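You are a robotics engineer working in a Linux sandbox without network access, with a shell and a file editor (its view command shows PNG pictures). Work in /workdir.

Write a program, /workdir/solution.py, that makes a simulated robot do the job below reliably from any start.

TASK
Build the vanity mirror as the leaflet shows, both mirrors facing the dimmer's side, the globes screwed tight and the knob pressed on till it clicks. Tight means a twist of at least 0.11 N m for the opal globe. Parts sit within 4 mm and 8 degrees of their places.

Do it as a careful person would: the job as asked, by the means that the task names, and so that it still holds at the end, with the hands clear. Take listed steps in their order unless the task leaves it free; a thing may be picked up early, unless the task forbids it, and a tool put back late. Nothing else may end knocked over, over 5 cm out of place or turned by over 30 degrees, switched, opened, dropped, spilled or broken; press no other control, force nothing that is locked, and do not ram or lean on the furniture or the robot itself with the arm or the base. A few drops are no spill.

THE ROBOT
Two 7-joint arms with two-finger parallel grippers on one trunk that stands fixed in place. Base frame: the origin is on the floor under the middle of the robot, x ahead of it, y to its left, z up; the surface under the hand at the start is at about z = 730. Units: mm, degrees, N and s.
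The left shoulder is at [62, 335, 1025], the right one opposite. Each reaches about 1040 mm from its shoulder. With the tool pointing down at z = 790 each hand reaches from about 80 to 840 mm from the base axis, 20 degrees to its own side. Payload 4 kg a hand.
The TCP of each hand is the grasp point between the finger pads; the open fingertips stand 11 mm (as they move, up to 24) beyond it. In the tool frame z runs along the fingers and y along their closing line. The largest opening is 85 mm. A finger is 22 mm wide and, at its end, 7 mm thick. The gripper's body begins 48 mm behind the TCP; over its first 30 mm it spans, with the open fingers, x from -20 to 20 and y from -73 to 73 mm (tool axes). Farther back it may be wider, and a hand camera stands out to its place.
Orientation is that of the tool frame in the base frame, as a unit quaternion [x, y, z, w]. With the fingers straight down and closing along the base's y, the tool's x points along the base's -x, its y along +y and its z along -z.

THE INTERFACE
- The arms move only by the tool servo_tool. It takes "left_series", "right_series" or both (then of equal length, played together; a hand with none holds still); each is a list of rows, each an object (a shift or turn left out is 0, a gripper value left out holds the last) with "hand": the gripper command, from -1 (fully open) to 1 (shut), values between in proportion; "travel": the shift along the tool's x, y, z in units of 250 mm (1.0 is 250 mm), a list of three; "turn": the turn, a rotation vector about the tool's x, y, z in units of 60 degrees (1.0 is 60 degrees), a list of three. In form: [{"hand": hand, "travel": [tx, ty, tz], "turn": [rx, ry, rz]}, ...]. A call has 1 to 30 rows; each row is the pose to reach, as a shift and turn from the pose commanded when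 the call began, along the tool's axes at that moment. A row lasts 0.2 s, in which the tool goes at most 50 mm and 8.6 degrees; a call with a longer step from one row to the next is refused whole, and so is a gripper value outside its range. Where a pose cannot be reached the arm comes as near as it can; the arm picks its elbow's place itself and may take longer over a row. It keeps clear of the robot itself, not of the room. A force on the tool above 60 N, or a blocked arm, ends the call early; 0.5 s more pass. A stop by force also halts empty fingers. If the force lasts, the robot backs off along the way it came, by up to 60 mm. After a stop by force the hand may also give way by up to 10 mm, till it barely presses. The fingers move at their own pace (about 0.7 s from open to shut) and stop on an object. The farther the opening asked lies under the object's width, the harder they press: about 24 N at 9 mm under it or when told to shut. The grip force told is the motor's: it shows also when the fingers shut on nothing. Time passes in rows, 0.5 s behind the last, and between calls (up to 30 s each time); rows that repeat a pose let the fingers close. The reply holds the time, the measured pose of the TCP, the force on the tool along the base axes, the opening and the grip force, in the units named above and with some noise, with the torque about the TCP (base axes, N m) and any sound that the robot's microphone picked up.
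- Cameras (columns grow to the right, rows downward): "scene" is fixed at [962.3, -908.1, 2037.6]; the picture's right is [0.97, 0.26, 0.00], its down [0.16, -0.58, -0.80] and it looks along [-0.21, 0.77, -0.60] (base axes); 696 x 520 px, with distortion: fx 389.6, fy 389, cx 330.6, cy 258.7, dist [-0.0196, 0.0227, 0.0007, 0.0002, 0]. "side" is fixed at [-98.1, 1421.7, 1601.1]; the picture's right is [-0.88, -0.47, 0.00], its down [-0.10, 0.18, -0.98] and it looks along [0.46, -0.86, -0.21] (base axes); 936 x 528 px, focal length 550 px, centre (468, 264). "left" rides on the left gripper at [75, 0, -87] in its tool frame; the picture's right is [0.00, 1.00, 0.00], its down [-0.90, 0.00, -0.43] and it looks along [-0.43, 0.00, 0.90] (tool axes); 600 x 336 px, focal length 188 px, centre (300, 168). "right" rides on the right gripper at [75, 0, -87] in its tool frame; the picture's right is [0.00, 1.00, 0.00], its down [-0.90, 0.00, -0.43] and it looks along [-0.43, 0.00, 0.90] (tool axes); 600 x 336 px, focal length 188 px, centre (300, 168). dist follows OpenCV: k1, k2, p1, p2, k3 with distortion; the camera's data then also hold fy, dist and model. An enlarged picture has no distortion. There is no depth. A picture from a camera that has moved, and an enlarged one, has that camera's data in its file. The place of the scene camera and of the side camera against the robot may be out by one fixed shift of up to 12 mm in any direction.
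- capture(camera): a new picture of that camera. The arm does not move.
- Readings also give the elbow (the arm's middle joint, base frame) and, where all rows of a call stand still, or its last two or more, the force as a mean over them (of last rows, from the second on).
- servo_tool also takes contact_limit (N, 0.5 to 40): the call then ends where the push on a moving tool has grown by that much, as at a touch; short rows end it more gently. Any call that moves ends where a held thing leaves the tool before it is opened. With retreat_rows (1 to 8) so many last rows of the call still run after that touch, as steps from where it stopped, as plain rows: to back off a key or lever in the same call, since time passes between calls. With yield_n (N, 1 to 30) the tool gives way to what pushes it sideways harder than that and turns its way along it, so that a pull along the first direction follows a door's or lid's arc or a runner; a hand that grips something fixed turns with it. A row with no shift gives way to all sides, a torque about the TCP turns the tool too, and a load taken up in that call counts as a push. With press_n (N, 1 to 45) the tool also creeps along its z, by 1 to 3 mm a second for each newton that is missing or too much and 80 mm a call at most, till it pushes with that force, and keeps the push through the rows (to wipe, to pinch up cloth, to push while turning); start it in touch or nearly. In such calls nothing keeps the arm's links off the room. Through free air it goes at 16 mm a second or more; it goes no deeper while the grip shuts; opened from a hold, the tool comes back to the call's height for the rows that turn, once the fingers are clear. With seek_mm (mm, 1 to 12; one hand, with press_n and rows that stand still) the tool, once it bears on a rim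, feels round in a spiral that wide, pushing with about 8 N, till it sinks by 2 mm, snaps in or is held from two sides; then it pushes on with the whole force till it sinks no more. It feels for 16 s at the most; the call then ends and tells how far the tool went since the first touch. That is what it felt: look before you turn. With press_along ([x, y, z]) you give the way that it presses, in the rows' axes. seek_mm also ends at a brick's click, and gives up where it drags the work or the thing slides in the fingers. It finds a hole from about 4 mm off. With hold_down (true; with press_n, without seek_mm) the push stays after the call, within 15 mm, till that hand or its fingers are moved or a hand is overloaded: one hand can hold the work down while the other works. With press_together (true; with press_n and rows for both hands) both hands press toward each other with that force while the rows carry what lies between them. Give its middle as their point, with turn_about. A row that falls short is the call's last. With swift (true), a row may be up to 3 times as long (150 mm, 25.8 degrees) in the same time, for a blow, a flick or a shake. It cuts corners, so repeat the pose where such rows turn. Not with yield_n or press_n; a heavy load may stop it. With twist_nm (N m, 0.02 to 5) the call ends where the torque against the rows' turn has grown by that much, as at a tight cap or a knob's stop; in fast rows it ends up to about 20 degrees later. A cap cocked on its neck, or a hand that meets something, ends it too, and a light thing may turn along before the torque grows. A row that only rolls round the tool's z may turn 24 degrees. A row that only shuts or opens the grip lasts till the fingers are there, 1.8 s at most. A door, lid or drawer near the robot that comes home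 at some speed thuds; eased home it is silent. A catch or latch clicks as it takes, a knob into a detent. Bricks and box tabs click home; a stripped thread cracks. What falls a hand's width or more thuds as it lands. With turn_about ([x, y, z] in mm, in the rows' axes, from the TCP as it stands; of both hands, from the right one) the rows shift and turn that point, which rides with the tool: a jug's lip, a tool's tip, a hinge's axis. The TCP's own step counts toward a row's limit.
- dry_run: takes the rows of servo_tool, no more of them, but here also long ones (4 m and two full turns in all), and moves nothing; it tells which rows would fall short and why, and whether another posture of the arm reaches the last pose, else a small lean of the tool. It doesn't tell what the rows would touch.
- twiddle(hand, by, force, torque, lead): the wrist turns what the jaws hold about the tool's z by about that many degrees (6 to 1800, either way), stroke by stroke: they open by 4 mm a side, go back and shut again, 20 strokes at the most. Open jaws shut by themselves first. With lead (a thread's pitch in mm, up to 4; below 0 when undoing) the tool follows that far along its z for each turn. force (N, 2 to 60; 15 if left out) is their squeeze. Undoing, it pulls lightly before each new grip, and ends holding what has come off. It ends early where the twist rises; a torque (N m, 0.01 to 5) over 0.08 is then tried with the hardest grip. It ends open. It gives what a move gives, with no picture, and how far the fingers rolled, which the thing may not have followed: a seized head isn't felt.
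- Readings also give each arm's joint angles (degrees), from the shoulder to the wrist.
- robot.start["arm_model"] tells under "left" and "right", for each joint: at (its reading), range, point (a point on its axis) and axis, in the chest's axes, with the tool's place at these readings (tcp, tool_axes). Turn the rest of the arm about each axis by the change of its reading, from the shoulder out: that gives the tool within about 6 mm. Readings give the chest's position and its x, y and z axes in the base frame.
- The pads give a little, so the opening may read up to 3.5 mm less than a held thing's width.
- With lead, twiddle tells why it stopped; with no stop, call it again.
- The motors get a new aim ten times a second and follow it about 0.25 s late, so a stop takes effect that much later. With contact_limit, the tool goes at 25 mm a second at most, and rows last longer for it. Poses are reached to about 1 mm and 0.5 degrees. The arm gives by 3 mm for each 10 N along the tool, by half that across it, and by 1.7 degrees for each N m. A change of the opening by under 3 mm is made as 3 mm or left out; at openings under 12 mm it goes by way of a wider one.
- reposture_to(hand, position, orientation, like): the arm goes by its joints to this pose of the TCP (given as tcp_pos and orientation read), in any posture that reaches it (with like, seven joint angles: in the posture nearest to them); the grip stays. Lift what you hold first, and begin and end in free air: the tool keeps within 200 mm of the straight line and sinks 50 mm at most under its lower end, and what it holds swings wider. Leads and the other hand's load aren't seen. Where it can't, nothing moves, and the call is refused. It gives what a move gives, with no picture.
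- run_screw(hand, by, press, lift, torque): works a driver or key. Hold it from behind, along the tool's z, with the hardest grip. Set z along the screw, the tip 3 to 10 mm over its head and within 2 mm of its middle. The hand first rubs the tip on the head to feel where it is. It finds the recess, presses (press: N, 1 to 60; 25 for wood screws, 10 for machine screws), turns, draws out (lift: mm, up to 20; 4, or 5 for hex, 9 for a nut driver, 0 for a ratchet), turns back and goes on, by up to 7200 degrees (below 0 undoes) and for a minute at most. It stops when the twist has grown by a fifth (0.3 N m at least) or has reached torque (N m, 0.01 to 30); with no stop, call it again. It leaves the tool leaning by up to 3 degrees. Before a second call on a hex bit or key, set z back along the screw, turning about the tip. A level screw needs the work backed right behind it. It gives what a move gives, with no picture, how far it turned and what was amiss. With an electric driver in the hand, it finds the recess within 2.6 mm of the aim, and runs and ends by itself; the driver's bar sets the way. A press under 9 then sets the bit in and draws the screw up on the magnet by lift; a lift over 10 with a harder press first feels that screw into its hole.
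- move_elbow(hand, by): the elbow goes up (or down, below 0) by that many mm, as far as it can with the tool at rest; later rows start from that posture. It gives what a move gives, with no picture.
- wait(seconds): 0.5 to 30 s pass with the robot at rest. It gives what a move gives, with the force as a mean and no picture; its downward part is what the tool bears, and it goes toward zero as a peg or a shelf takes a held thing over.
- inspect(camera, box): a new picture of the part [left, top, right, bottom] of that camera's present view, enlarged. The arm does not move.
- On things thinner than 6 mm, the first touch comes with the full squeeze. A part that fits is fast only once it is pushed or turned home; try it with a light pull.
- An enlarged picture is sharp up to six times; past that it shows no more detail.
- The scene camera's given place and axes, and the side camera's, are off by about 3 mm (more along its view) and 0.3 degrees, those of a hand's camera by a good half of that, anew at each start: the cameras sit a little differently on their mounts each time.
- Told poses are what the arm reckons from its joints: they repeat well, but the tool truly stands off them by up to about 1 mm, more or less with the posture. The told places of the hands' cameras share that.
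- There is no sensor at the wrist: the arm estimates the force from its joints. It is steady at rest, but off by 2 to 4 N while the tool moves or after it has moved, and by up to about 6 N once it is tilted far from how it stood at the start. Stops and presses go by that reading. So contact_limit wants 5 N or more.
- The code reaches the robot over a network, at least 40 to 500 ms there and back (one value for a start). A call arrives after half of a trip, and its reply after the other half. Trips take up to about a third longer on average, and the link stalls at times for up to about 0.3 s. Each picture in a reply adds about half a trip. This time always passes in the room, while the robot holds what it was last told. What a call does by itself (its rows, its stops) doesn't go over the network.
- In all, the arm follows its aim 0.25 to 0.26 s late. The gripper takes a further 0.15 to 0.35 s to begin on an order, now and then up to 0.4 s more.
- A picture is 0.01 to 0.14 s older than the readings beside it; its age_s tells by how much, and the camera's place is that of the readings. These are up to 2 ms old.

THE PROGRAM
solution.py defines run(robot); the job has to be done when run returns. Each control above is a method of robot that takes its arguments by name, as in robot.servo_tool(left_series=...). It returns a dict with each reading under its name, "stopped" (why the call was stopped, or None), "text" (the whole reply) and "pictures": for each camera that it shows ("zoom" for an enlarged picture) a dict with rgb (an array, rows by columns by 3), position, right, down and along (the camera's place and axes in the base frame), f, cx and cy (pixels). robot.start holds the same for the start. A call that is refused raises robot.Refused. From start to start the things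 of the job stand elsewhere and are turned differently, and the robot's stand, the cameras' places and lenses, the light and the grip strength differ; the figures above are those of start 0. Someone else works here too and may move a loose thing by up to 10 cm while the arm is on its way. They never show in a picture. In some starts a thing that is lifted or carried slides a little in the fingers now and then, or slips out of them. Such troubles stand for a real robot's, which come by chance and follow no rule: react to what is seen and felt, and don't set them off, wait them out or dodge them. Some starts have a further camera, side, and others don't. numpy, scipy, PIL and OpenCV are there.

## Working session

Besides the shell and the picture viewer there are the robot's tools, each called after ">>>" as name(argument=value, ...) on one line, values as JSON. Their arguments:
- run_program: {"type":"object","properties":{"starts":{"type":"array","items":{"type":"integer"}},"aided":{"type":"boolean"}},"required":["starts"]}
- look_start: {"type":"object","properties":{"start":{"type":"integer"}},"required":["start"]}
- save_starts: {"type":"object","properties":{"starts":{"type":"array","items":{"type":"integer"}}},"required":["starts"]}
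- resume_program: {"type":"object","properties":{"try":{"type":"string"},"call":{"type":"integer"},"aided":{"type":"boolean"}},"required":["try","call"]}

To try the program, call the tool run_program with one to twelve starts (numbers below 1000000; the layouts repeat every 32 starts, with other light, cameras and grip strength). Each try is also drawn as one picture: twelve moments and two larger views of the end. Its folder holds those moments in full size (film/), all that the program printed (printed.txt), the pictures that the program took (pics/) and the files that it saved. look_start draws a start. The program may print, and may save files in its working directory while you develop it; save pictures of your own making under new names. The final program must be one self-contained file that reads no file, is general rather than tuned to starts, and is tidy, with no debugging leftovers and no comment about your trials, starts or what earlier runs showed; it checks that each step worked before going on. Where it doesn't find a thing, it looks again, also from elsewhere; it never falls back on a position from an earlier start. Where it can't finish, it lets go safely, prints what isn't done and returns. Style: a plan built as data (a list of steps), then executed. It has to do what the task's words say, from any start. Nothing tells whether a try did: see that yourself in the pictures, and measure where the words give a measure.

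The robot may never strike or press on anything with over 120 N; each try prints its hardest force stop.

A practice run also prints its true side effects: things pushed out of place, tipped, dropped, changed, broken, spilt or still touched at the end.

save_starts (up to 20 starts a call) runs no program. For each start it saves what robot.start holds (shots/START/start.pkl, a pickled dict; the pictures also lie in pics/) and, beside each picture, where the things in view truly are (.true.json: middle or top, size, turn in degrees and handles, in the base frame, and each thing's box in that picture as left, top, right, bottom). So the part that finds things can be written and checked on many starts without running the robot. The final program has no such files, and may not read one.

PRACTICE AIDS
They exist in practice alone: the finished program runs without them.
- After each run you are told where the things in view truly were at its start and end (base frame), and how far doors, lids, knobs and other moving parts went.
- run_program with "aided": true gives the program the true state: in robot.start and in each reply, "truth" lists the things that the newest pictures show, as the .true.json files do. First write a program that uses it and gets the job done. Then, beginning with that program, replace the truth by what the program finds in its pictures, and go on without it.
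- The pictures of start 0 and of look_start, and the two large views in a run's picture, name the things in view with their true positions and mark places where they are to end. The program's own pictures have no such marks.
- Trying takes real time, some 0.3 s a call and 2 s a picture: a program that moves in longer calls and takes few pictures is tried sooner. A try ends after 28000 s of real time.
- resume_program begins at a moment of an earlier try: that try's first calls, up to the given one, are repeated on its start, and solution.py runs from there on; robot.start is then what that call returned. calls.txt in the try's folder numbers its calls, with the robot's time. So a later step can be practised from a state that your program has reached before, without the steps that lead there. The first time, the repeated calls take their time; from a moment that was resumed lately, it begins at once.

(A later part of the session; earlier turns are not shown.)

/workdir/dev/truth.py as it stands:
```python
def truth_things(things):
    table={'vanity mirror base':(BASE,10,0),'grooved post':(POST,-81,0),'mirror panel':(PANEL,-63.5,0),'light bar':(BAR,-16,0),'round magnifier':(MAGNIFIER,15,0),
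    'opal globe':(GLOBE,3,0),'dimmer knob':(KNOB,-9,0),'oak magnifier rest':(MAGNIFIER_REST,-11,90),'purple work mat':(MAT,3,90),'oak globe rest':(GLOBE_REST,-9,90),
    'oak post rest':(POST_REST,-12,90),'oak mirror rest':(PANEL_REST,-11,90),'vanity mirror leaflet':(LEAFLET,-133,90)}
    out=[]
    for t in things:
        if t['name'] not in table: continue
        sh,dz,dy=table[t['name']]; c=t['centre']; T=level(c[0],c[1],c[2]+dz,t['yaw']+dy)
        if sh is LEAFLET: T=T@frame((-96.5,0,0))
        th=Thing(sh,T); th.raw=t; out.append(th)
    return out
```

```bash
cd /workdir && cat src/j_watch.py src/k_job.py
```

```text
# ---------------------------------------------------------------- keeping track of the things

STOCK = {BASE: 1, LEAFLET: 1, BAR: 1, POST: 2, PANEL: 1, POST_REST: 1, GLOBE_REST: 1, MAGNIFIER_REST: 1,
         GLOBE: 4, MAGNIFIER: 1, KNOB: 1}
GOOD_FIT, FAIR_FIT, POOR_FIT = 0.55, 0.4, 0.3


def outline(*things):
    return np.vstack([carried(thing.pose, thing.shape.corners) for thing in things])


def offset_from(part, pose):
    """How far the farthest corner of the part is from where it would be at the pose."""
    return norm(outline(part) - carried(pose, part.shape.corners), axis=1).max()


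def turned(thing, turns):
    """The thing's pose turned about the middle of its main piece by each of the rotation vectors."""
    pivot = carried(thing.pose, thing.shape.solids[0].centre)
    return [motion(np.array([0, 0, 0, *turn]), np.eye(3), pivot) @ thing.pose for turn in turns]


def settled(thing, world):
    """The poses near the present one in which the thing rests squarely, in its rest or on the floor."""
    poses, lies = [], all_lies(thing.shape)
    for lie in [lie for lie in lies if world.has_under(lie.rest, thing.centre)] or [lie for lie in lies if not lie.rest]:
        turns = [pose[:3, :3] @ rotation(lie.turn).T for pose in lookalikes(thing.shape, levelled(thing))]
        turn = max(turns, key=lambda matrix: round(matrix[2, 2], 3))
        if angle(turn[:, 2], Z) < 25:
            pose = lie.pose(0, 0, world.floor(thing.centre), heading(turn[:, 0]))
            poses.append(shifted(pose, (thing.centre - carried(pose, thing.shape.centre)) * (1, 1, 0)))
    return poses


def measure(views, thing, world):
    """Fits a thing as resting squarely, unless it fits clearly better askew or at another height."""
    shape, squarely = thing.shape, settled(thing, world)
    turns = [0 * Z, 15 * Z, -15 * Z]
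    turns += [tilt * levelled(thing)[:3, 1] for tilt in (-20, 20, 40) if shape in (GLOBE, KNOB)]
    askew = best_fit(views, thing, lookalikes(shape, *turned(thing, turns)),
                     lambda: standing([thing], 8, 5, 6, 12), world.things, 8)
    askew_pose = thing.pose
    squarely += settled(thing, world)
    if squarely:
        square = best_fit(views, thing, lookalikes(shape, *squarely), lambda: standing([thing], 6, 0.4, 0.1, 8), world.things, 6)
        if square.merit > askew.merit - 0.06 or shape is BASE:
            return square
    thing.pose = askew_pose
    return askew


def measure_held(views, arm, world):
    """Fits the part in the fingers, where it may have slid along the pads or turned between them."""
    part, play = arm.load, np.array(HANDLING[arm.load.shape].play)
    gripped = arm.pose @ arm.as_gripped
    axes, pivot = arm.pose[:3, :3], carried(gripped, HANDLING[part.shape].point)
    moved = arm.pose @ arm.in_hand @ inv(gripped)
    change = np.concatenate([(carried(moved, pivot) - pivot) @ axes, rotation_vector(moved[:3, :3]) @ axes]) * (play > 1)

    def freedom():
        return Freedom([part], play, axes, carried(part.pose, HANDLING[part.shape].point))

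    def slid(slides, turns):
        return [motion(change + (-slide * axes[2, 0], 0, -slide * axes[2, 2], 0, turn, 0), axes, pivot) @ gripped
                for slide in slides for turn in turns]

    starts = slid((0, 6, -6), (0,)) + slid((0,), (5, -5))
    result = best_fit(views, part, starts, freedom, world.things, 3.5, 0.08)
    if result.quality < GOOD_FIT or offset_from(part, starts[0]) > 4:
        starts = [part.pose] + slid((-8, 0, 8, 16), (0, 9, -9, 20, -20, 35, -35))
        result = best_fit(views, part, starts, freedom, world.things, 5, 0.08)
    return result, freedom()


class Watch(Crew):
    """Finds the things, and finds them again when they are no longer where they were."""

    def __init__(self, robot):
        super().__init__(robot)
        self.surveys, self.survey_views = 0, []

    def survey(self):
        """Pictures of the whole work area; each survey takes them from other places than the last."""
        elevations = ((83, 70, 60), (65, 75, 55))[self.surveys % 2]
        azimuths = ((0, 180), (30, 330, 150, 210), (60, 300, 120, 240))[self.surveys % 3]
        self.surveys += 1
        self.survey_views = [self.look(rectangle(140, 250, MAT_Z + 15, x, y), 430, elevations, azimuths)
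                             for y in (-300, 30, 360) for x in (330, 490, 650)]
        return Chart(self.survey_views)

    def missing(self, shape):
        return STOCK[shape] - len(self.world.all(shape))

    def take_stock(self):
        world, chart = self.world, self.survey()
        world.mat = world.mat or chart.mat()
        if world.mat is None:
            raise Trouble("the mat was not found")
        on_mat = carried(world.mat.pose, rectangle(140, 420, 0))[:, :2]
        for shape in STOCK:
            if self.missing(shape):
                area = (on_mat.min(axis=0), on_mat.max(axis=0)) if shape.solids[0].tone == "oak" else WORK_AREA
                chart.find(world, shape, USUAL_LIES[shape], self.missing(shape), area)
        absent = [shape.name for shape in (BASE, LEAFLET, *HANDLING) if self.missing(shape)]
        if absent and (self.surveys < 3 or self.missing(BASE)):
            raise Trouble("not found: " + ", ".join(absent))
        world.base = world.all(BASE)[0]
        for panel in world.all(PANEL):
            world.things.append(Thing(PANEL_REST, level(*panel.pose[:2, 3], MAT_Z, heading(panel.pose[:3, 1]))))

    def calibrate(self):
        """Finds how the cameras sit on the hands, from views of the base from all sides."""
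        world, base, views = self.world, self.world.base, []
        for arm, (azimuth, elevation) in itertools.product(self.arms, ((0, 80), (90, 55), (180, 80), (270, 55))):
            for _, pose in itertools.islice(viewpoints(world, [arm], outline(base), 280, (elevation, 68, 45),
                                                       (azimuth, azimuth - 30, azimuth + 30), base), 1):
                self.go(arm, pose)
                views.append(self.picture(arm, outline(base)))
        world.set_base(base.pose)
        if best_fit(views, base, lookalikes(BASE, base.pose), lambda: standing([base], 8, 2, LEVEL), world.things, 7).quality < FAIR_FIT:
            self.search(base)
            raise Trouble("the base was not where it had been")
        world.set_base(base.pose)
        rests = world.all(GLOBE_REST) + world.all(MAGNIFIER_REST) + world.all(POST_REST)
        fit(views + self.survey_views, [standing([base], 8, 0.5, LEVEL)] + [standing([rest], 8, 4, LEVEL) for rest in rests],
            world.things, 5, calibrate=True)
        for thing in [world.mat] + [thing for thing in world.things if thing not in (base, *rests)]:
            fit(self.survey_views, [standing([thing], 4, 3, 3 if thing.shape in HANDLING else LEVEL, 5)], world.things, 4)

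    def examine(self, thing):
        """Measures a thing from above and from its broad side; tells whether it is there."""
        distance = 170 + 0.7 * thing.shape.radius
        views = [self.look(outline(thing), distance, (80, 65, 55), subject=thing)]
        if thing.shape is GLOBE:
            best_fit(views, thing, turned(thing, [Z * turn for turn in range(0, 360, 30)]),
                     lambda: standing([thing], 8, 1, 2, 12), self.world.things, 8)
        azimuths = [heading(levelled(thing)[:3, 1]) + turn for turn in (0, 30, 150, 180, 210, 330)]
        views.append(self.look(outline(thing), distance, (50, 60, 40), azimuths, subject=thing))
        return measure(views, thing, self.world).quality > GOOD_FIT

    def search(self, thing):
        """Looks for a thing that has left its place: close by from two sides, then all over the table."""
        world, shape, spot = self.world, thing.shape, thing.centre
        members = world.assembly() if thing is world.base else [thing]
        world.things = [other for other in world.things if other not in members]
        try:
            for attempt in range(4):
                if attempt < 2:
                    near = rectangle(150, 150, MAT_Z + 15, *spot[:2])
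                    chart = Chart([self.look(near, 430, (83, 70, 60), range(azimuth, azimuth + 360, 180))
                                   for azimuth in (45 * attempt, 45 * attempt + 90)])
                else:
                    chart = self.survey()
                for floor in (MAT_Z, world.base.pose[2, 3]):
                    for found in chart.find(world, shape, all_lies(shape), 1, floor=floor):
                        there = self.examine(found)
                        world.things.remove(found)
                        if there:
                            thing.pose = found.pose
                            return
        finally:
            world.things += members
            world.set_base(world.base.pose)
        raise Fatal(f"the {shape.name} was not found")

    def locate(self, thing):
        before = thing.pose
        if not self.examine(thing):
            thing.pose = before
            self.search(thing)

    def sees_base(self, views):
        """Measures the base with all that is built in; tells whether it is about where it was."""
        world = self.world
        world.set_base(world.base.pose)
        before = world.base.pose
        if fit(views, [standing(world.assembly(), 3, 0.5, 0.1, 2)], world.things, 5)[0].quality > GOOD_FIT:
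            return True
        world.set_base(before)
        return False

    def locate_base(self):
        points = outline(*self.world.assembly())
        if not (self.sees_base(self.both_pictures(points))
                or self.sees_base([self.look(points, 330, (65, 55, 75), subject=self.world.base)])):
            self.search(self.world.base)

    def front_view(self, part, turns=(0, 25, -25, 50, -50, 180, 205, 155)):
        """A picture of a part and the base from the dimmer's side or, failing that, from behind."""
        base = self.world.base
        return self.look(outline(part, base), 320, (50, 40, 60), [heading(base.pose[:3, 1]) + turn for turn in turns], part)


# ---------------------------------------------------------------- the work

THREAD_PITCH, TIGHTENING_NM = 2.0, 0.18
TWISTING = Handling(GLOBE, 36.0, (0, 0, 0), (Y,), (0,), ((0, 14),), ALL_ROUND)
PRESSING = Handling(KNOB, 0.0, (0, 0, 18), (Y,), (10, 17, 25, 35), ((9, 0),), ALL_ROUND)
NUDGES = [0 * X] * 2 + [0.8 * bearing(turn) for turn in (90, 270, 0, 180)] + [1.5 * bearing(turn) for turn in range(30, 390, 60)]


class Job(Watch):

    def hosts(self, place):
        return self.world.assembly() if place.host is self.world.base else [place.host] if place.host else []

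    def confirm(self, arm, part):
        """Measures the part that the hand is about to take; returns the small motion that this shows."""
        before = part.pose
        result = fit([self.picture(arm, outline(part))], [standing([part], 1.5, 0.2, 0.1, 2)], self.world.things, 3)[0]
        if result.quality < FAIR_FIT or offset_from(part, before) > 6:
            part.pose = before
            raise Trouble(f"the {part.shape.name} is no longer where it was")
        return part.pose @ inv(before)

    def pick_up(self, part, transfer):
        arm, handling = transfer.arm, HANDLING[part.shape]
        self.go(arm, backed(transfer.tool, STAND_OFF))
        arm.fingers(handling.opening)
        tool = self.confirm(arm, part) @ transfer.tool
        arm.move(backed(tool, STAND_OFF - 10))
        if arm.feel(tool, 8, 5) and apart(arm.pose, tool)[0] > 2:
            raise Trouble(f"the hand met something on its way to the {part.shape.name}")
        self.confirm(arm, part)
        arm.fingers(max(handling.width - 12, 0))
        if abs(arm.opening - handling.width + 1) > 3.5:
            raise Trouble(f"the fingers did not close on the {part.shape.name}")
        arm.load, part.seat = part, None
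        arm.in_hand = arm.as_gripped = inv(transfer.grasp)
        arm.move(shifted(arm.aim, Z * 32), 6)

    def sight(self, arm, place):
        """Measures the part in the fingers and what it goes into, in the same pictures."""
        world, part, hosts = self.world, arm.load, self.hosts(place)
        if not arm.holds():
            raise Trouble(f"the {part.shape.name} has slipped from the fingers")
        part.pose = arm.pose @ arm.in_hand
        views = self.both_pictures(np.vstack([outline(part), carried(place.pose, part.shape.corners)]))
        views += [self.picture(arm, outline(*hosts))] if hosts else []
        result, gripped = measure_held(views, arm, world)
        if result.quality < POOR_FIT:
            raise Trouble(f"the {part.shape.name} is not seen well in the fingers")
        world.set_base(world.base.pose)
        if hosts and fit(views, [gripped, standing(hosts, 3, 0.7, 0.1, 1.5)], world.things, 3.5)[1].quality < FAIR_FIT:
            raise Trouble(f"the {hosts[0].shape.name} is no longer where it was")
        arm.in_hand = inv(arm.pose) @ part.pose

    def as_held(self, arm, place):
        """The cost of putting the held part at the place, and the place as the part will be turned in it."""
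        access = Access(Room(self.world, [arm.load]), arm, HANDLING[arm.load.shape], place, inv(arm.in_hand)[None])
        cost, tool = access.best(0)
        return cost, None if tool is None else Place(place.host, place.offset @ inv(place.pose) @ tool @ arm.in_hand, place.depth)

    def lower(self, arm, place, nudge):
        """Lowers the held part just into its place and then all the way; tells whether it got there."""
        part = arm.load
        arm.move(shifted(place.pose @ inv(arm.in_hand), nudge + Z * (place.depth + 4)), 4)
        for height in [place.depth - 4] * (place.depth > 14) + [-1 if place.depth else -3]:
            touched = arm.feel(shifted(arm.aim, Z * (place.pose[2, 3] + height - (arm.aim @ arm.in_hand)[2, 3])))
            if touched and height > 0:
                return False
            self.sight(arm, place)
            if offset_from(part, shifted(place.pose, Z * max(height, 0))) > (3.2 if place.depth else 8):
                return False
        return True

    def raise_to(self, arm, place, height):
        arm.move(shifted(arm.aim, Z * max(place.pose[2, 3] + height - (arm.aim @ arm.in_hand)[2, 3], 0)), 6)

    def let_go(self, arm):
        part = arm.load
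        part.pose = arm.pose @ arm.in_hand
        arm.load = None
        arm.fingers(HANDLING[part.shape].opening)
        arm.move(backed(arm.aim, STAND_OFF), 10)

    def put_down(self, arm, place):
        """Carries the held part to a place and sets it in; where it meets a rim it is lifted and aimed anew."""
        name, place = arm.load.shape.name, self.as_held(arm, place)[1]
        if place is None:
            raise Trouble(f"the {name} cannot be put there as it sits in the fingers")
        self.go(arm, shifted(place.pose @ inv(arm.in_hand), Z * (place.depth + 35)))
        self.sight(arm, place)
        height = place.depth + 35
        for nudge in NUDGES:
            if self.as_held(arm, place)[1] is None:
                raise Trouble(f"the {name} has slid too far in the fingers")
            arm.follow(arm.line(shifted(place.pose @ inv(arm.in_hand), Z * height), 8))
            height = place.depth + 8
            arm.move(shifted(place.pose @ inv(arm.in_hand), Z * height), 8)
            self.sight(arm, place)
            if self.lower(arm, place, place.pose[:3, :3] @ nudge):
                return self.let_go(arm)
            self.raise_to(arm, place, height + 4)
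            self.sight(arm, place)
        raise Trouble(f"the {name} did not go in")

    def set_aside(self, arm):
        """Puts the held part down in its rest or on a free spot of the mat."""
        stops = [(penalty + self.as_held(arm, stop)[0], stop) for penalty, stop in Planner(self.world, [arm], arm.load).stops()]
        if not stops:
            raise Trouble(f"there is no place to put the {arm.load.shape.name} down")
        self.put_down(arm, min(stops, key=lambda entry: entry[0])[1])

    def check_seat(self, part, seat, views=None):
        """Measures a part against the base, and takes it as built in if it is at its seat, the right way round."""
        world = self.world
        if views is None:
            views = self.both_pictures(outline(part, *world.all(BAR) * (part.shape is GLOBE) or [world.base]))
            views += [self.front_view(part)] if part.shape in (PANEL, MAGNIFIER) else []
        seat = min(seat @ HANDLING[part.shape].symmetries, key=lambda pose: apart(world.base.pose @ pose, part.pose)[1])
        world.set_base(world.base.pose)
        part.seat, part.pose = None, world.base.pose @ seat

        def resting():
            return Freedom([part], (2, 2, 2, 1, 1, 3), np.eye(3), part.pose[:3, 3])

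        best_fit(views, part, lookalikes(part.shape, part.pose), resting, world.things, 4, 0.15)
        result = fit(views, [resting(), standing(world.assembly(), 1, 0.5, 0.1, 0.5)], world.things, 3)[0]
        distance, turn = apart(part.pose, world.base.pose @ seat)
        if result.quality < FAIR_FIT or distance > 3.5 or turn > 7:
            raise Trouble(f"the {part.shape.name} is not seen at its place")
        part.seat = seat

    def seated(self, seat):
        """The part that is built in at or just over a seat, if any."""
        return next((thing for thing in self.world.assembly()[1:] if apart(thing.seat, seat)[0] < 8), None)

    def build_in(self, shape, seat, depth):
        """Takes a loose part of the shape to its seat on the base."""
        world = self.world
        if self.seated(seat):
            return
        place = Place(world.base, seat, depth)
        self.locate_base()
        loose = [thing for thing in world.all(shape) if thing.seat is None]
        if not loose:
            raise Fatal(f"no {shape.name} was found")
        part = min(loose, key=lambda thing: norm(thing.pose[:3, 3] - place.pose[:3, 3]))
        if len(loose) > 1 and norm(part.pose[:3, 3] - place.pose[:3, 3]) > 30:
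            part = min(loose, key=lambda thing: Planner(world, self.arms, thing).plan(place).cost)
        for _ in range(4):
            self.locate(part)
            if norm(part.centre - carried(place.pose, shape.centre)) < 3.5:
                with suppress(Trouble):
                    return self.check_seat(part, seat)
            transfer = Planner(world, self.arms, part).plan(place)
            if transfer.arm is None:
                raise Trouble(f"no grasp takes the {shape.name} to its place")
            self.pick_up(part, transfer)
            self.put_down(transfer.arm, transfer.place)
            if transfer.place is place:
                return self.check_seat(part, seat)
        raise Trouble(f"the {shape.name} got no nearer to its place")

    def reach_for(self, part, handling):
        """Brings a hand to stand off from a built-in part; returns the arm and the tool's pose at the part."""
        place = Place(None, part.pose)
        room = Room(self.world, [part])
        choices = [(access.best(index)[0] + penalty, arm, access.best(index)[1]) for arm in self.arms
                   for access in [Access(room, arm, handling, place, handling.grasps)]
                   for index, penalty in enumerate(handling.penalties)]
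        _, arm, tool = min(choices, key=lambda choice: choice[0])
        if tool is None:
            raise Trouble(f"no hand gets at the {part.shape.name}")
        grasp = inv(part.pose) @ tool
        self.go(arm, backed(tool, STAND_OFF))
        arm.fingers(handling.opening)
        if not self.sees_base(self.both_pictures(outline(*self.world.assembly()))):
            self.locate_base()
            raise Trouble("the base was not where it had been")
        return arm, part.pose @ grasp

    def screw_tight(self, seat):
        globe = self.seated(seat)
        if globe.fast:
            return
        arm, tool = self.reach_for(globe, TWISTING)
        arm.move(backed(tool, 35), 12)
        if arm.feel(tool, 8, 5) and apart(arm.pose, tool)[0] > 2:
            raise Trouble("the hand met something on its way to the globe")
        for _ in range(4):
            reply = arm.twiddle(720, lead=THREAD_PITCH, torque=TIGHTENING_NM, force=15)
            tight = "torque asked for" in str(reply["stopped"]) + reply["text"]
            if tight:
                break
        arm.fingers(TWISTING.opening + 6)
        arm.move(backed(arm.aim, STAND_OFF), 10)
        self.check_seat(globe, seat)
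        if not tight:
            raise Trouble("the globe did not get tight")
        globe.fast = True

    def press_home(self, seat):
        knob = self.seated(seat)
        if knob.fast:
            return
        arm, tool = self.reach_for(knob, PRESSING)
        arm.fingers(0.0)
        heard = len(self.link.sounds)
        arm.move(shifted(tool, Z * 12), 10)
        arm.feel(shifted(tool, -Z * 4))
        arm.press_down(25)
        arm.move(shifted(arm.aim, Z * 20), 10)
        arm.move(backed(arm.aim, STAND_OFF), 15)
        arm.fingers(Arm.FULL_OPENING)
        if not self.link.sounds[heard:]:
            raise Trouble("the knob did not click")
        self.check_seat(knob, seat)
        knob.fast = True

    def look_over(self):
        """Checks the finished work from the dimmer's side."""
        world = self.world
        front = heading(world.base.pose[:3, 1])
        views = [self.look(outline(*world.assembly()), 360, (45, 55, 65), front + side * np.array([20, 40, 60, 80]), world.base)
                 for side in (1, -1)]
        if not self.sees_base(views):
            raise Trouble("the base is no longer where it was")
        for part in world.assembly()[1:]:
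            self.check_seat(part, part.seat, views)

    def clear_hands(self):
        for arm in self.arms:
            self.park(arm)

    def recover(self):
        """Leaves both hands empty and clear of the work."""
        for arm in self.arms:
            arm.forget_aim()
            if arm.load and arm.holds():
                self.set_aside(arm)
            elif arm.load:
                part, arm.load = arm.load, None
                part.pose = arm.pose @ arm.in_hand
                self.back_off(arm)
                self.search(part)
            else:
                self.back_off(arm)

    def back_off(self, arm):
        if Room(self.world).round_hand(arm.pose, arm.opening) < 15:
            arm.fingers(min(arm.opening + 15, Arm.FULL_OPENING) if arm.reading("grasp_force") > 3 else arm.asked)
            arm.feel(backed(arm.aim, STAND_OFF), 12, 5)


# ---------------------------------------------------------------- the plan

@dataclass
class Step:
    title: str
    action: object
    arguments: tuple = ()


def make_plan():
    """The leaflet's steps; seats are poses in the base's frame, each with the depth that the part goes in."""
    knob = level(55, -30, 0)
    plan = [Step("find the parts", Job.take_stock),
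            Step("measure the base", Job.calibrate),
            Step("stand the first post in the base", Job.build_in, (POST, level(-100, 22, -22, 0), 22)),
            Step("stand the second post in the base", Job.build_in, (POST, level(100, 22, -22, 180), 22)),
            Step("slide the mirror panel between the posts", Job.build_in, (PANEL, level(0, 22, 0), 128)),
            Step("lay the light bar on the posts", Job.build_in, (BAR, level(0, 22, 128), 12))]
    for number, x in enumerate(LAMP_PLACES, 1):
        plan += [Step(f"set globe {number} in its socket", Job.build_in, (GLOBE, level(x, 22, 189), 6)),
                 Step(f"screw globe {number} tight", Job.screw_tight, (level(x, 22, 183),))]
    return plan + [Step("stand the magnifier in the base", Job.build_in, (MAGNIFIER, level(-55, -30, 40), 16)),
                   Step("set the knob on its shaft", Job.build_in, (KNOB, shifted(knob, 2 * Z), 9)),
                   Step("press the knob on till it clicks", Job.press_home, (knob,)),
                   Step("look the work over", Job.look_over),
                   Step("take the hands away", Job.clear_hands)]


def run(robot):
    job, plan = Job(robot), make_plan()
    for number, step in enumerate(plan):
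        for _ in range(3):
            try:
                step.action(job, *step.arguments)
                break
            except Trouble as trouble:
                print(f"{step.title}: {trouble}")
                job.recover()
        else:
            return
    print("all done")
```

```bash
cd /workdir && cat src/d_fitting.py dev/debug.py dev/off.py dev/build.sh
```

```text
# ---------------------------------------------------------------- fitting a shape's edges to pictures

class Tracing:
    """Points along the edges of a thing that one view should show, in the thing's own frame."""

    def __init__(self, view, thing, others):
        self.view, self.thing = view, thing
        eye, shape = view.camera[:3, 3], thing.shape
        own_eye = local(thing.pose, eye)
        ends, inside, tones, marks, outlines = [], [], [], [], []
        for solid in shape.solids:
            edges, outline = solid.edges(own_eye)
            ends.append(edges)
            inside.append(np.tile(solid.centre, (len(edges), 1)))
            tones += [solid.tone if flag else None for flag in outline]
            marks += list(outline & solid.telling)
            outlines += list(outline)
        for line, facing in shape.marks:
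            if np.dot(unit(own_eye - line[0]), facing) > 0.2:
                ends.append(np.stack([line[:-1], line[1:]], axis=1))
                inside.append(np.tile(line.mean(axis=0), (len(line) - 1, 1)))
                tones += [None] * (len(line) - 1)
                marks += [True] * (len(line) - 1)
                outlines += [False] * (len(line) - 1)
        ends = np.vstack(ends)
        pixels, _ = view.project(carried(thing.pose, ends))
        spans = norm(pixels[:, 1] - pixels[:, 0], axis=1)
        counts = np.clip(np.round(spans / 7), 1, 80).astype(int)
        edge = np.repeat(np.arange(len(ends)), counts)
        share = (np.arange(len(edge)) - np.repeat(np.cumsum(counts) - counts, counts) + 0.5) / counts[edge]
        along = (ends[:, 1] - ends[:, 0])[edge]
        points = ends[edge, 0] + share[:, None] * along
        placed = carried(thing.pose, points)
        pixels, depth = view.project(placed)
        keep = view.holds(pixels) & (depth > 30) & (spans[edge] > 0.5)
        for solid in shape.solids:
            keep[keep] = ~solid.hides(own_eye, points[keep])
        nearby = [other for other in others if other is not thing and
                  norm(np.cross(other.centre - eye, unit(thing.centre - eye))) < other.shape.radius + shape.radius]
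        for pose, solid in view.screens + [(other.pose, solid) for other in nearby for solid in other.shape.solids]:
            keep[keep] = ~solid.hides(local(pose, eye), local(pose, placed[keep]), 0.8)
        self.points, self.along, self.inside = points[keep], unit(along[keep]), np.vstack(inside)[edge][keep]
        self.length = ((spans / counts)[edge] * depth / view.f)[keep]
        self.tone, self.mark = np.array(tones, object)[edge][keep], np.array(marks)[edge][keep]
        self.outline = np.array(outlines)[edge][keep]

    def project(self, camera):
        """Each point's pixel, the edge's outward normal there and the mm that a pixel spans."""
        pixels, depth = self.view.project(carried(self.thing.pose, self.points), camera)
        ahead, _ = self.view.project(carried(self.thing.pose, self.points + self.along), camera)
        inside, _ = self.view.project(carried(self.thing.pose, self.inside), camera)
        normals = unit(ahead - pixels)[:, ::-1] * (1, -1)
        normals *= np.where(np.sum(normals * (pixels - inside), axis=1) < 0, -1, 1)[:, None]
        return pixels, normals, depth / self.view.f

    def match(self, camera, reach):
        """Looks across each edge, up to reach mm either way, for the likeliest step in colour."""
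        pixels, normals, scale = self.project(camera)
        half = np.maximum(reach / scale, 2.5)
        count = int(np.clip(half.max(), 4, 40))
        pitch = half / count
        offsets = np.arange(-count - 4, count + 5) * pitch[:, None]
        line = pixels[:, None] + offsets[..., None] * normals[:, None]
        beside = 1.5 * (normals[:, ::-1] * (1, -1))[:, None]
        colour = sum(sampled(self.view.lab, line + k * beside) for k in (-1, 0, 1)) / 3
        step = np.zeros(offsets.shape)
        step[:, 1:-1] = norm(colour[:, 2:] - colour[:, :-2], axis=2) / np.minimum(pitch, 1.5)[:, None]
        merit = step / (step + 12.0)
        self.within, self.beyond = np.ones(offsets.shape), np.zeros(offsets.shape)
        for tone in set(self.tone) - {None}:
            rows = self.tone == tone
            depth = (np.maximum(1.2 / scale[rows], 3.0)[:, None] * normals[rows])[:, None]
            self.within[rows] = sampled(self.view.tones[tone], line[rows] - depth)
            self.beyond[rows] = sampled(self.view.tones[tone], line[rows] + depth)
        merit *= (0.4 + 0.6 * self.within) * (1 - 0.4 * self.beyond) * np.exp(-0.5 * (offsets / half[:, None]) ** 2)
        peak = (step >= np.roll(step, 1, axis=1)) & (step > np.roll(step, -1, axis=1)) & (step > 2.5)
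        merit *= peak & (np.abs(offsets) <= half[:, None]) & self.view.holds(line, 1)
        row, best = np.arange(len(pixels)), np.clip(merit.argmax(axis=1), 1, offsets.shape[1] - 2)
        before, at, after = (step[row, best + k] for k in (-1, 0, 1))
        fine = np.clip(0.5 * (before - after) / np.minimum(before - 2 * at + after, -1e-6), -0.5, 0.5)
        self.found = pixels + ((offsets[row, best] + fine * pitch)[:, None] * normals)
        self.strength = np.where(merit[row, best] > 0, np.clip(at / 8.0, 0, 1), 0.0)
        self.within, self.beyond = self.within[:, count + 4], self.beyond[:, count + 4]

    def errors(self, camera):
        """How far each found edge lies from the model's in mm, its spread, and the way that closes the gap."""
        pixels, normals, scale = self.project(camera)
        slope = (pixels - self.view.middle) / self.view.f
        way = np.column_stack([normals, -np.sum(normals * slope, axis=1)]) @ camera[:3, :3].T
        return np.sum((self.found - pixels) * normals, axis=1) * scale, np.hypot(0.3, 0.5 * scale), way


@dataclass
class Fit:
    """How well a model lies on the pictures; all but seen (mm of edge) are shares."""
    seen: float = 0.0
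    edges: float = 0.0
    colour: float = 0.0
    marks: float = 0.0

    @property
    def quality(self):
        return self.edges * (0.6 + 0.4 * self.colour) * min(self.seen / 50, 1.0)

    @property
    def merit(self):
        return self.quality + 0.5 * self.marks


@dataclass
class Freedom:
    """How far things that move as one may be off: three shifts and three turns about the pivot, along the axes."""
    things: list
    spreads: tuple
    axes: np.ndarray
    pivot: np.ndarray


LEVEL = 0.01


def standing(things, shift=8.0, lift=3.0, tilt=1.0, turn=8.0):
    return Freedom(things, (shift, shift, lift, tilt, tilt, turn), np.eye(3), things[0].centre)


def motion(change, axes, pivot):
    """A shift and a turn about the pivot, both given along the axes."""
    turn = rotation(axes @ change[3:])
    return frame(pivot + axes @ change[:3] - turn @ pivot, turn)


def fit(views, freedoms, others=(), reach=6.0, calibrate=False):
    """Moves things until their edges lie on those in the views, and returns a Fit for each freedom.

    The others may hide edges. Fitted along with them are a small drift of each camera place, a swell
    of the outlines by blur and, with calibrate, the errors of the cameras.
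    """
    groups = {thing: k for k, freedom in enumerate(freedoms) for thing in freedom.things}
    sources = list({view.source: None for view in views}) if calibrate else []
    stations = {view: next(first for first in views if apart(first.told, view.told)[0] < 1) for view in views}
    unknowns = {("pose", k): freedom.spreads for k, freedom in enumerate(freedoms)}
    unknowns.update({("error", source): Camera.PLAY for source in sources})
    unknowns.update({("drift", view): (np.hypot(0.35, 0.002 * norm(view.told[:3, 3] - freedoms[0].pivot)),) * 3
                     for view in stations.values()})
    unknowns.update({("swell", view, k): (0.25,) for view in views for k in range(len(freedoms))})
    ends = np.cumsum([len(spreads) for spreads in unknowns.values()])
    slots = {key: slice(end - len(spreads), end) for (key, spreads), end in zip(unknowns.items(), ends)}
    spreads = np.concatenate(list(unknowns.values()))
    state = np.zeros(len(spreads))
    poses, errors = {thing: thing.pose for thing in groups}, {source: source.error for source in sources}
    screens = [*groups, *(other for other in others if other not in groups)]

    def camera(view):
        return shifted(view.camera, state[slots["drift", stations[view]]])

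    def equations(tracing, tolerance):
        view, group = tracing.view, groups[tracing.thing]
        error, spread, way = tracing.errors(camera(view))
        error -= tracing.outline * state[slots["swell", view, group]]
        weight = tracing.strength * np.minimum(tracing.length / 12, 0.5) * np.where(tracing.outline | tracing.mark, 1, 0.3)
        weight /= spread ** 2 * (1 + (error / np.maximum(spread * 1.2, tolerance)) ** 2)
        points, axes = carried(tracing.thing.pose, tracing.points), freedoms[group].axes
        lever = np.radians(np.cross(points - freedoms[group].pivot - axes @ state[slots["pose", group]][:3], way))
        slopes = np.zeros((len(points), len(state)))
        slopes[:, slots["pose", group]] = np.hstack([way @ axes, lever @ axes])
        slopes[:, slots["drift", stations[view]]] = -way
        slopes[:, slots["swell", view, group]] = tracing.outline[:, None]
        if calibrate:
            lever, axes = np.radians(np.cross(points - view.camera[:3, 3], way)), view.told[:3, :3]
            slopes[:, slots["error", view.source]] = -np.hstack([way @ axes, lever @ axes])
        return slopes.T @ (slopes * weight[:, None]), slopes.T @ (weight * error)

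    for span in [reach * 0.6 ** k for k in range(8) if reach * 0.6 ** k > 1.5] + [1.5, 1.2]:
        tracings = [Tracing(view, thing, screens) for view in views for thing in groups if view.shows(thing)]
        tracings = [tracing for tracing in tracings if len(tracing.points) > 3]
        for anew in (True, False, True, False):
            normal, pull = np.diag(1 / spreads ** 2), -state / spreads ** 2
            for tracing in tracings:
                if anew:
                    tracing.match(camera(tracing.view), span)
                more = equations(tracing, span * (0.35 if anew else 0.25))
                normal, pull = normal + more[0], pull + more[1]
            state += np.linalg.solve(normal, pull)
            for thing, k in groups.items():
                thing.pose = motion(state[slots["pose", k]], freedoms[k].axes, freedoms[k].pivot) @ poses[thing]
            for source in sources:
                source.error = motion(state[slots["error", source]], np.eye(3), np.zeros(3)) @ errors[source]
    return [judge([(tracing, camera(tracing.view)) for tracing in tracings if tracing.thing in freedom.things])
            for freedom in freedoms]


def judge(tracings):
    """Rates a fit; short edges across a thing count for more than their length, as they alone fix it lengthwise."""
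    if not tracings:
        return Fit()
    rows = []
    for tracing, camera in tracings:
        tracing.match(camera, 1.5)
        error, spread, _ = tracing.errors(camera)
        way = np.abs(tracing.along).argmax(axis=1)
        rarity = 1 / np.sqrt(np.bincount(way, tracing.length)[way] + 10)
        rows.append(np.column_stack([tracing.length, rarity, tracing.strength * np.exp(-0.5 * (error / (2 * spread)) ** 2),
                                     tracing.within * (1 - 0.7 * tracing.beyond), np.not_equal(tracing.tone, None),
                                     tracing.mark]))
    length, rarity, support, colour, toned, mark = np.vstack(rows).T
    weight = length * rarity * (1 + toned)
    return Fit(length.sum(), np.sum(support * weight) / weight.sum(),
               np.sum(colour * length * toned) / max(np.sum(length * toned), 1e-6),
               (np.sum(support * length * mark) + 2.5) / (np.sum(length * mark) + 5.0))


def best_fit(views, thing, poses, freedom, others, reach, doubt=0.0):
    """Fits a thing from each of the poses and keeps the best result; it has to beat the first by the doubt."""
    results = []
    for pose in poses:
        thing.pose = pose
        result = fit(views, [freedom()], others, reach)[0]
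        results.append((result.merit - doubt * bool(results), result, thing.pose))
    _, result, thing.pose = max(results, key=lambda entry: entry[0])
    return result


# ================= DEV ONLY =================
import pickle as _pk, time as _tm, traceback as _tb, os as _os
_LOG=open('debug.txt','w'); _VIEWS=[]; _FITS=[]; _J=[None]; _TRUTH=[None]
def _p(*a):
    t=_J[0].link.readings.get('time_s',0) if _J[0] else 0
    print(f'{t:.0f}',*a,file=_LOG,flush=True)
def _v(v,n=1): return ','.join(f'{x:.{n}f}' for x in v)
def _ps(T): return f'{_v(T[:3,3])} y{heading(T[:3,0]):.1f} t{angle(T[:3,2],Z):.1f}'
def _fs(f): return f's{f.seen:.0f} e{f.edges:.2f} m{f.marks:.2f} q{f.quality:.2f}'
_NAMES={'vanity mirror base':BASE,'grooved post':POST,'mirror panel':PANEL,'light bar':BAR,'round magnifier':MAGNIFIER,'opal globe':GLOBE,'dimmer knob':KNOB,
 'oak magnifier rest':MAGNIFIER_REST,'oak globe rest':GLOBE_REST,'oak post rest':POST_REST,'oak mirror rest':PANEL_REST,'vanity mirror leaflet':LEAFLET,'purple work mat':MAT}
def _terr(th):
    if not _TRUTH[0]: return ''
    c=[t for t in _TRUTH[0] if _NAMES.get(t['name']) is th.shape]
    if not c: return ''
    t=min(c,key=lambda t:norm(th.centre-t['centre']))
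    return f"T {_v(th.centre-t['centre'])} y{t['yaw']:.0f} t{t['tilt']}"
_call0=Link.call
def _call(self,control,**a):
    r=_call0(self,control,**a); self.n=getattr(self,'n',0)+1
    if r.get('truth'): _TRUTH[0]=r['truth'] if isinstance(r['truth'],list) else r['truth']['things']
    o={k:v for k,v in a.items() if not k.endswith(('series','along'))}
    if control!='inspect' and (r.get('stopped') or r.get('heard') or control=='twiddle' or 'press_n' in a):
        side='left' if 'left_series' in a or a.get('hand')=='left' else 'right'
        _p(f'  call {self.n}',control,o,'stop:',str(r.get('stopped'))[:75],'heard:',r.get('heard'),'pos',r.get(side+'_tcp_pos'),'F',r.get(side+'_contact_force'),'w',r.get(side+'_gripper_width'),
           {k:v for k,v in r.items() if not k.startswith(('left','right','chest','stopped')) and k not in('text','pictures','truth','stopped','heard','time_s')})
    return r
Link.call=_call
_view0=View.__init__
def _view(self,picture,source,robot):
    _view0(self,picture,source,robot); self.k=len(_VIEWS)
    _VIEWS.append(dict(side=source.name,told=self.told,robot=robot,rgb=self.rgb,f=self.f,middle=self.middle,truth=_TRUTH[0],n=source.link.n))
View.__init__=_view
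_fit0=fit; _DEPTH=[0]
def _state(things): return [(t.shape.name,t.pose.copy(),id(t)) for t in things]
def fit(views,freedoms,others=(),reach=6.0,calibrate=False):
    before=[_state(f.things) for f in freedoms]
    r=_fit0(views,freedoms,others,reach,calibrate)
    _FITS.append(dict(views=[v.k for v in views],before=before,after=[_state(f.things) for f in freedoms],others=_state(others),reach=reach,
        free=[(f.spreads,f.axes,f.pivot) for f in freedoms],mounts={c.name:c.error for c in [a.camera for a in _J[0].arms]}))
    if not _DEPTH[0]:
        for f,x,b in zip(freedoms,r,before):
            t=f.things[0]; d=apart(b[0][1],t.pose)
            _p(f'    fit#{len(_FITS)-1} v{views[0].k if views else 0}+{len(views)}',t.shape.name,_fs(x),_ps(t.pose),f'mv {d[0]:.1f}/{d[1]:.1f}',_terr(t))
    return r
_best0=best_fit
def best_fit(views,thing,poses,freedom,others,reach,doubt=0.0):
    _DEPTH[0]+=1; p0=poses[0]
    try: r=_best0(views,thing,poses,freedom,others,reach,doubt)
    finally: _DEPTH[0]-=1
    d=apart(p0,thing.pose)
    _p(f'    best#{len(_FITS)-len(poses)}+{len(poses)} v{views[0].k if views else 0}+{len(views)}',thing.shape.name,_fs(r),_ps(thing.pose),f'mv {d[0]:.1f}/{d[1]:.1f}',_terr(thing))
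    return r
_find0=Chart.find
def _find(self,world,shape,*a,**k):
    _DEPTH[0]+=1
    try: r=_find0(self,world,shape,*a,**k)
    finally: _DEPTH[0]-=1
    _p('    find',shape.name,[(_ps(t.pose),_terr(t)) for t in r]); return r
Chart.find=_find
_plan0=Planner.plan
def _plan(self,place):
    t0=_tm.process_time(); r=_plan0(self,place)
    _p('  plan',self.part.shape.name,np.round(self.part.centre),f'cost {r.cost:.1f} cpu {_tm.process_time()-t0:.1f}',*([r.arm.side,'direct' if r.place is place else 'STOP '+_ps(r.place.pose),
       'lean',round(angle(r.tool[:3,2],-Z)),'tilt',round(angle(r.grasp[:3,2],-Z))] if r.arm else []))
    return r
Planner.plan=_plan
def _wrap(cls,name):
    f0=getattr(cls,name)
    def f(self,*a,**k):
        _J[0]=self
        _p(f'{name} (call {getattr(self.link,"n",0)})',*[x.shape.name if isinstance(x,Thing) else x.name if isinstance(x,Shape) else x.side if isinstance(x,Arm) else '' for x in a])
        try: return f0(self,*a,**k)
        except (Trouble,Fatal) as e: _p(f'!! {name}:',type(e).__name__,e); raise
    setattr(cls,name,f)
for _n in ('take_stock','calibrate','examine','search','locate_base','pick_up','sight','lower','let_go','put_down','check_seat','build_in','screw_tight','press_home','recover','set_aside','look_over','front_view'):
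    if hasattr(Job,_n): _wrap(Job,_n)
_run0=run
def run(robot):
    import builtins
    t0=_tm.time(); tr=robot.start.get('truth'); _TRUTH[0]=tr if isinstance(tr,list) or tr is None else tr['things']
    try: _run0(robot)
    except Exception: _tb.print_exc(file=_LOG); print(_tb.format_exc()[-600:])
    _LOG.flush()
    for v in _VIEWS: v['rgb']=cv2.imencode('.png',v['rgb'])[1]
    _pk.dump((_VIEWS,_FITS),open('data.pkl','wb'))
    print(f'real {_tm.time()-t0:.0f} cpu {_tm.process_time():.0f} views {len(_VIEWS)}')
_send0=Arm.send
def _send(self,poses,**o):
    j0=self.reading('joint angles'); r=_send0(self,poses,**o); d=apart(poses[-1],self.pose)
    if not r['stopped'] and 'press_n' not in o and (d[0]>5 or d[1]>3):
        _p(f'  SHORT {self.side} call {self.link.n} {d[0]:.0f}/{d[1]:.0f} goal {_ps(poses[-1])} j0 {j0} j {self.reading("joint angles")} model',[np.round(x,0) for x in self.posture(poses[-1])[:4]],'elbow',self.reading('elbow'),r['text'][:300].replace('\n',' '))
    return r
Arm.send=_send
import pickle,glob,time,sys,types,json
exec(''.join(open(f).read() for f in sorted(glob.glob('/workdir/src/*.py')))+open('/workdir/dev/truth.py').read())
from PIL import Image
class FakeArm:
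    def __init__(s,side): s.name=side; s.error=np.eye(4); s.arm=side!='scene'; s.play=(2,2,2.5,.2,.2,.2) if s.arm else (10,10,10,.35,.35,.35)
def mkview(d,arms):
    v=View.__new__(View); v.source=arms[d['side']]
    if 'tool' in d: d=dict(d,told=d['tool']@d['on_tool'],robot=[(d['tool'],[block(*b.T)*(1,k,1) for b in hand_boxes(d['opening'])[:5] for k in(1,-1)])])
    for k in ('told','robot','rgb','f','middle'): setattr(v,k,d[k])
    if v.rgb.ndim<3: v.rgb=cv2.imdecode(v.rgb,1)
    v.tag=d.get('tag'); v.thing=d.get('thing'); return v
def load(start):
    f=sorted(glob.glob(f'/workdir/runs/0[01]0_start{start}/data.pkl')+glob.glob(f'/workdir/runs/00*_start{start}/data.pkl'))[-1]
    log,tr=pickle.load(open(f,'rb')); arms={s:FakeArm(s) for s in('left','right')}
    return [mkview(d,arms) for d in log],truth_things(tr),arms
STARTS=[1,2,3,5,6,7,8,9,10,15]
def mont(ims,cols,out='/workdir/pics/m1.png',sc=1):
    ims=[cv2.resize(i if i.ndim==3 else np.dstack([i]*3),None,fx=sc,fy=sc,interpolation=cv2.INTER_AREA) for i in ims]
    h=max(i.shape[0] for i in ims); w=max(i.shape[1] for i in ims); W=np.zeros((h*((len(ims)+cols-1)//cols),w*cols,3),'u1')
    for k,i in enumerate(ims): W[k//cols*h:k//cols*h+i.shape[0],k%cols*w:k%cols*w+i.shape[1]]=i
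    Image.fromarray(W).save(out)
def overlay(v,things,others=(),sc=1):
    im=cv2.resize(v.rgb,None,fx=sc,fy=sc,interpolation=cv2.INTER_CUBIC)
    for th in things:
        t=Tracing(v,th,others)
        if len(t.points)==0: continue
        for p in t.project(v.camera)[0]: cv2.circle(im,tuple(np.round(((p+.5)*sc-.5)*4).astype(int)),3,(0,255,0),-1,cv2.LINE_AA,2)
    return im
def fs(f): return f'seen {f.seen:.0f} e {f.edges:.2f} c {f.colour:.2f} m {f.marks:.2f} q {f.quality:.2f}'
def ps(T): return f'{np.round(T[:3,3],1)} yaw {heading(T[:3,0]):.1f} tilt {angle(T[:3,2],Z):.1f}'
def calib(V,T):
    b=[t for t in T if t.shape is BASE][0]; p0=b.pose.copy()
    f=fit([v for v in V if v.tag=='calib'],[standing([b],10,1.5,LEVEL,5)],T,5,True)[0]
    return b,p0,f
def crop(v,th,T,rad,size=330,sc=2,pt=None):
    im=overlay(v,[th],T,sc); p,d=v.project(th.centre if pt is None else pt); c=((p+.5)*sc).astype(int); r=int(rad*v.f/d*sc)
    im=cv2.copyMakeBorder(im,r+200,r+200,r+200,r+200,0); c=c+200
    return cv2.resize(im[c[1]:c[1]+2*r,c[0]:c[0]+2*r],(size,size),interpolation=cv2.INTER_AREA)
def toneim(v):
    t=v.tones; cols=dict(white=(255,255,255),brass=(255,255,0),oak=(110,60,20),pink=(255,0,0),purple=(0,0,160))
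    im=np.zeros(v.rgb.shape,np.float32)
    for k in ('purple','oak','white','pink','brass'):
        im=im*(1-t[k][...,None])+t[k][...,None]*cols[k]
    return im.astype('u1')
SH={s.name:s for s in (BASE,POST,PANEL,BAR,GLOBE,MAGNIFIER,KNOB,MAT,LEAFLET,POST_REST,PANEL_REST,GLOBE_REST,MAGNIFIER_REST)}
class Run:
    def __init__(s,pat):
        s.dir=sorted(glob.glob(f'/workdir/runs/{pat}'))[-1]
        s.raw,s.fits=pickle.load(open(s.dir+'/data.pkl','rb')); s.arms={k:FakeArm(k) for k in('left','right','scene')}
        s.V=[mkview(d,s.arms) for d in s.raw]
        for v,d in zip(s.V,s.raw): v.truth=d['truth']
        for k,m in s.fits[-1]['mounts'].items(): s.arms[k].error=m
    def case(s,i,when='after'):
        F=s.fits[i]; d={}
        def th(e): return d.setdefault(e[2],Thing(SH[e[0]],e[1].copy()))
        groups=[[th(e) for e in g] for g in F[when]]; others=[th(e) for e in F['others']]
        return [s.V[k] for k in F['views']],[Freedom(g,*f) for g,f in zip(groups,F['free'])],others,F['reach']
    def show(s,i,sc=1):
        V,Fr,O,_=s.case(i); th=[t for f in Fr for t in f.things]
        return [overlay(v,th,O+[t for t in th if t not in O],sc) for v in V]
#!/bin/bash
# build.sh [final]
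cd /workdir
if [ "$1" = final ]; then cat src/*.py > solution.py; else cat src/*.py dev/debug.py "$@" > solution.py; fi
python -m pyflakes solution.py 2>/dev/null | head; python -c "import ast;ast.parse(open('solution.py').read())"; wc -l solution.py
```

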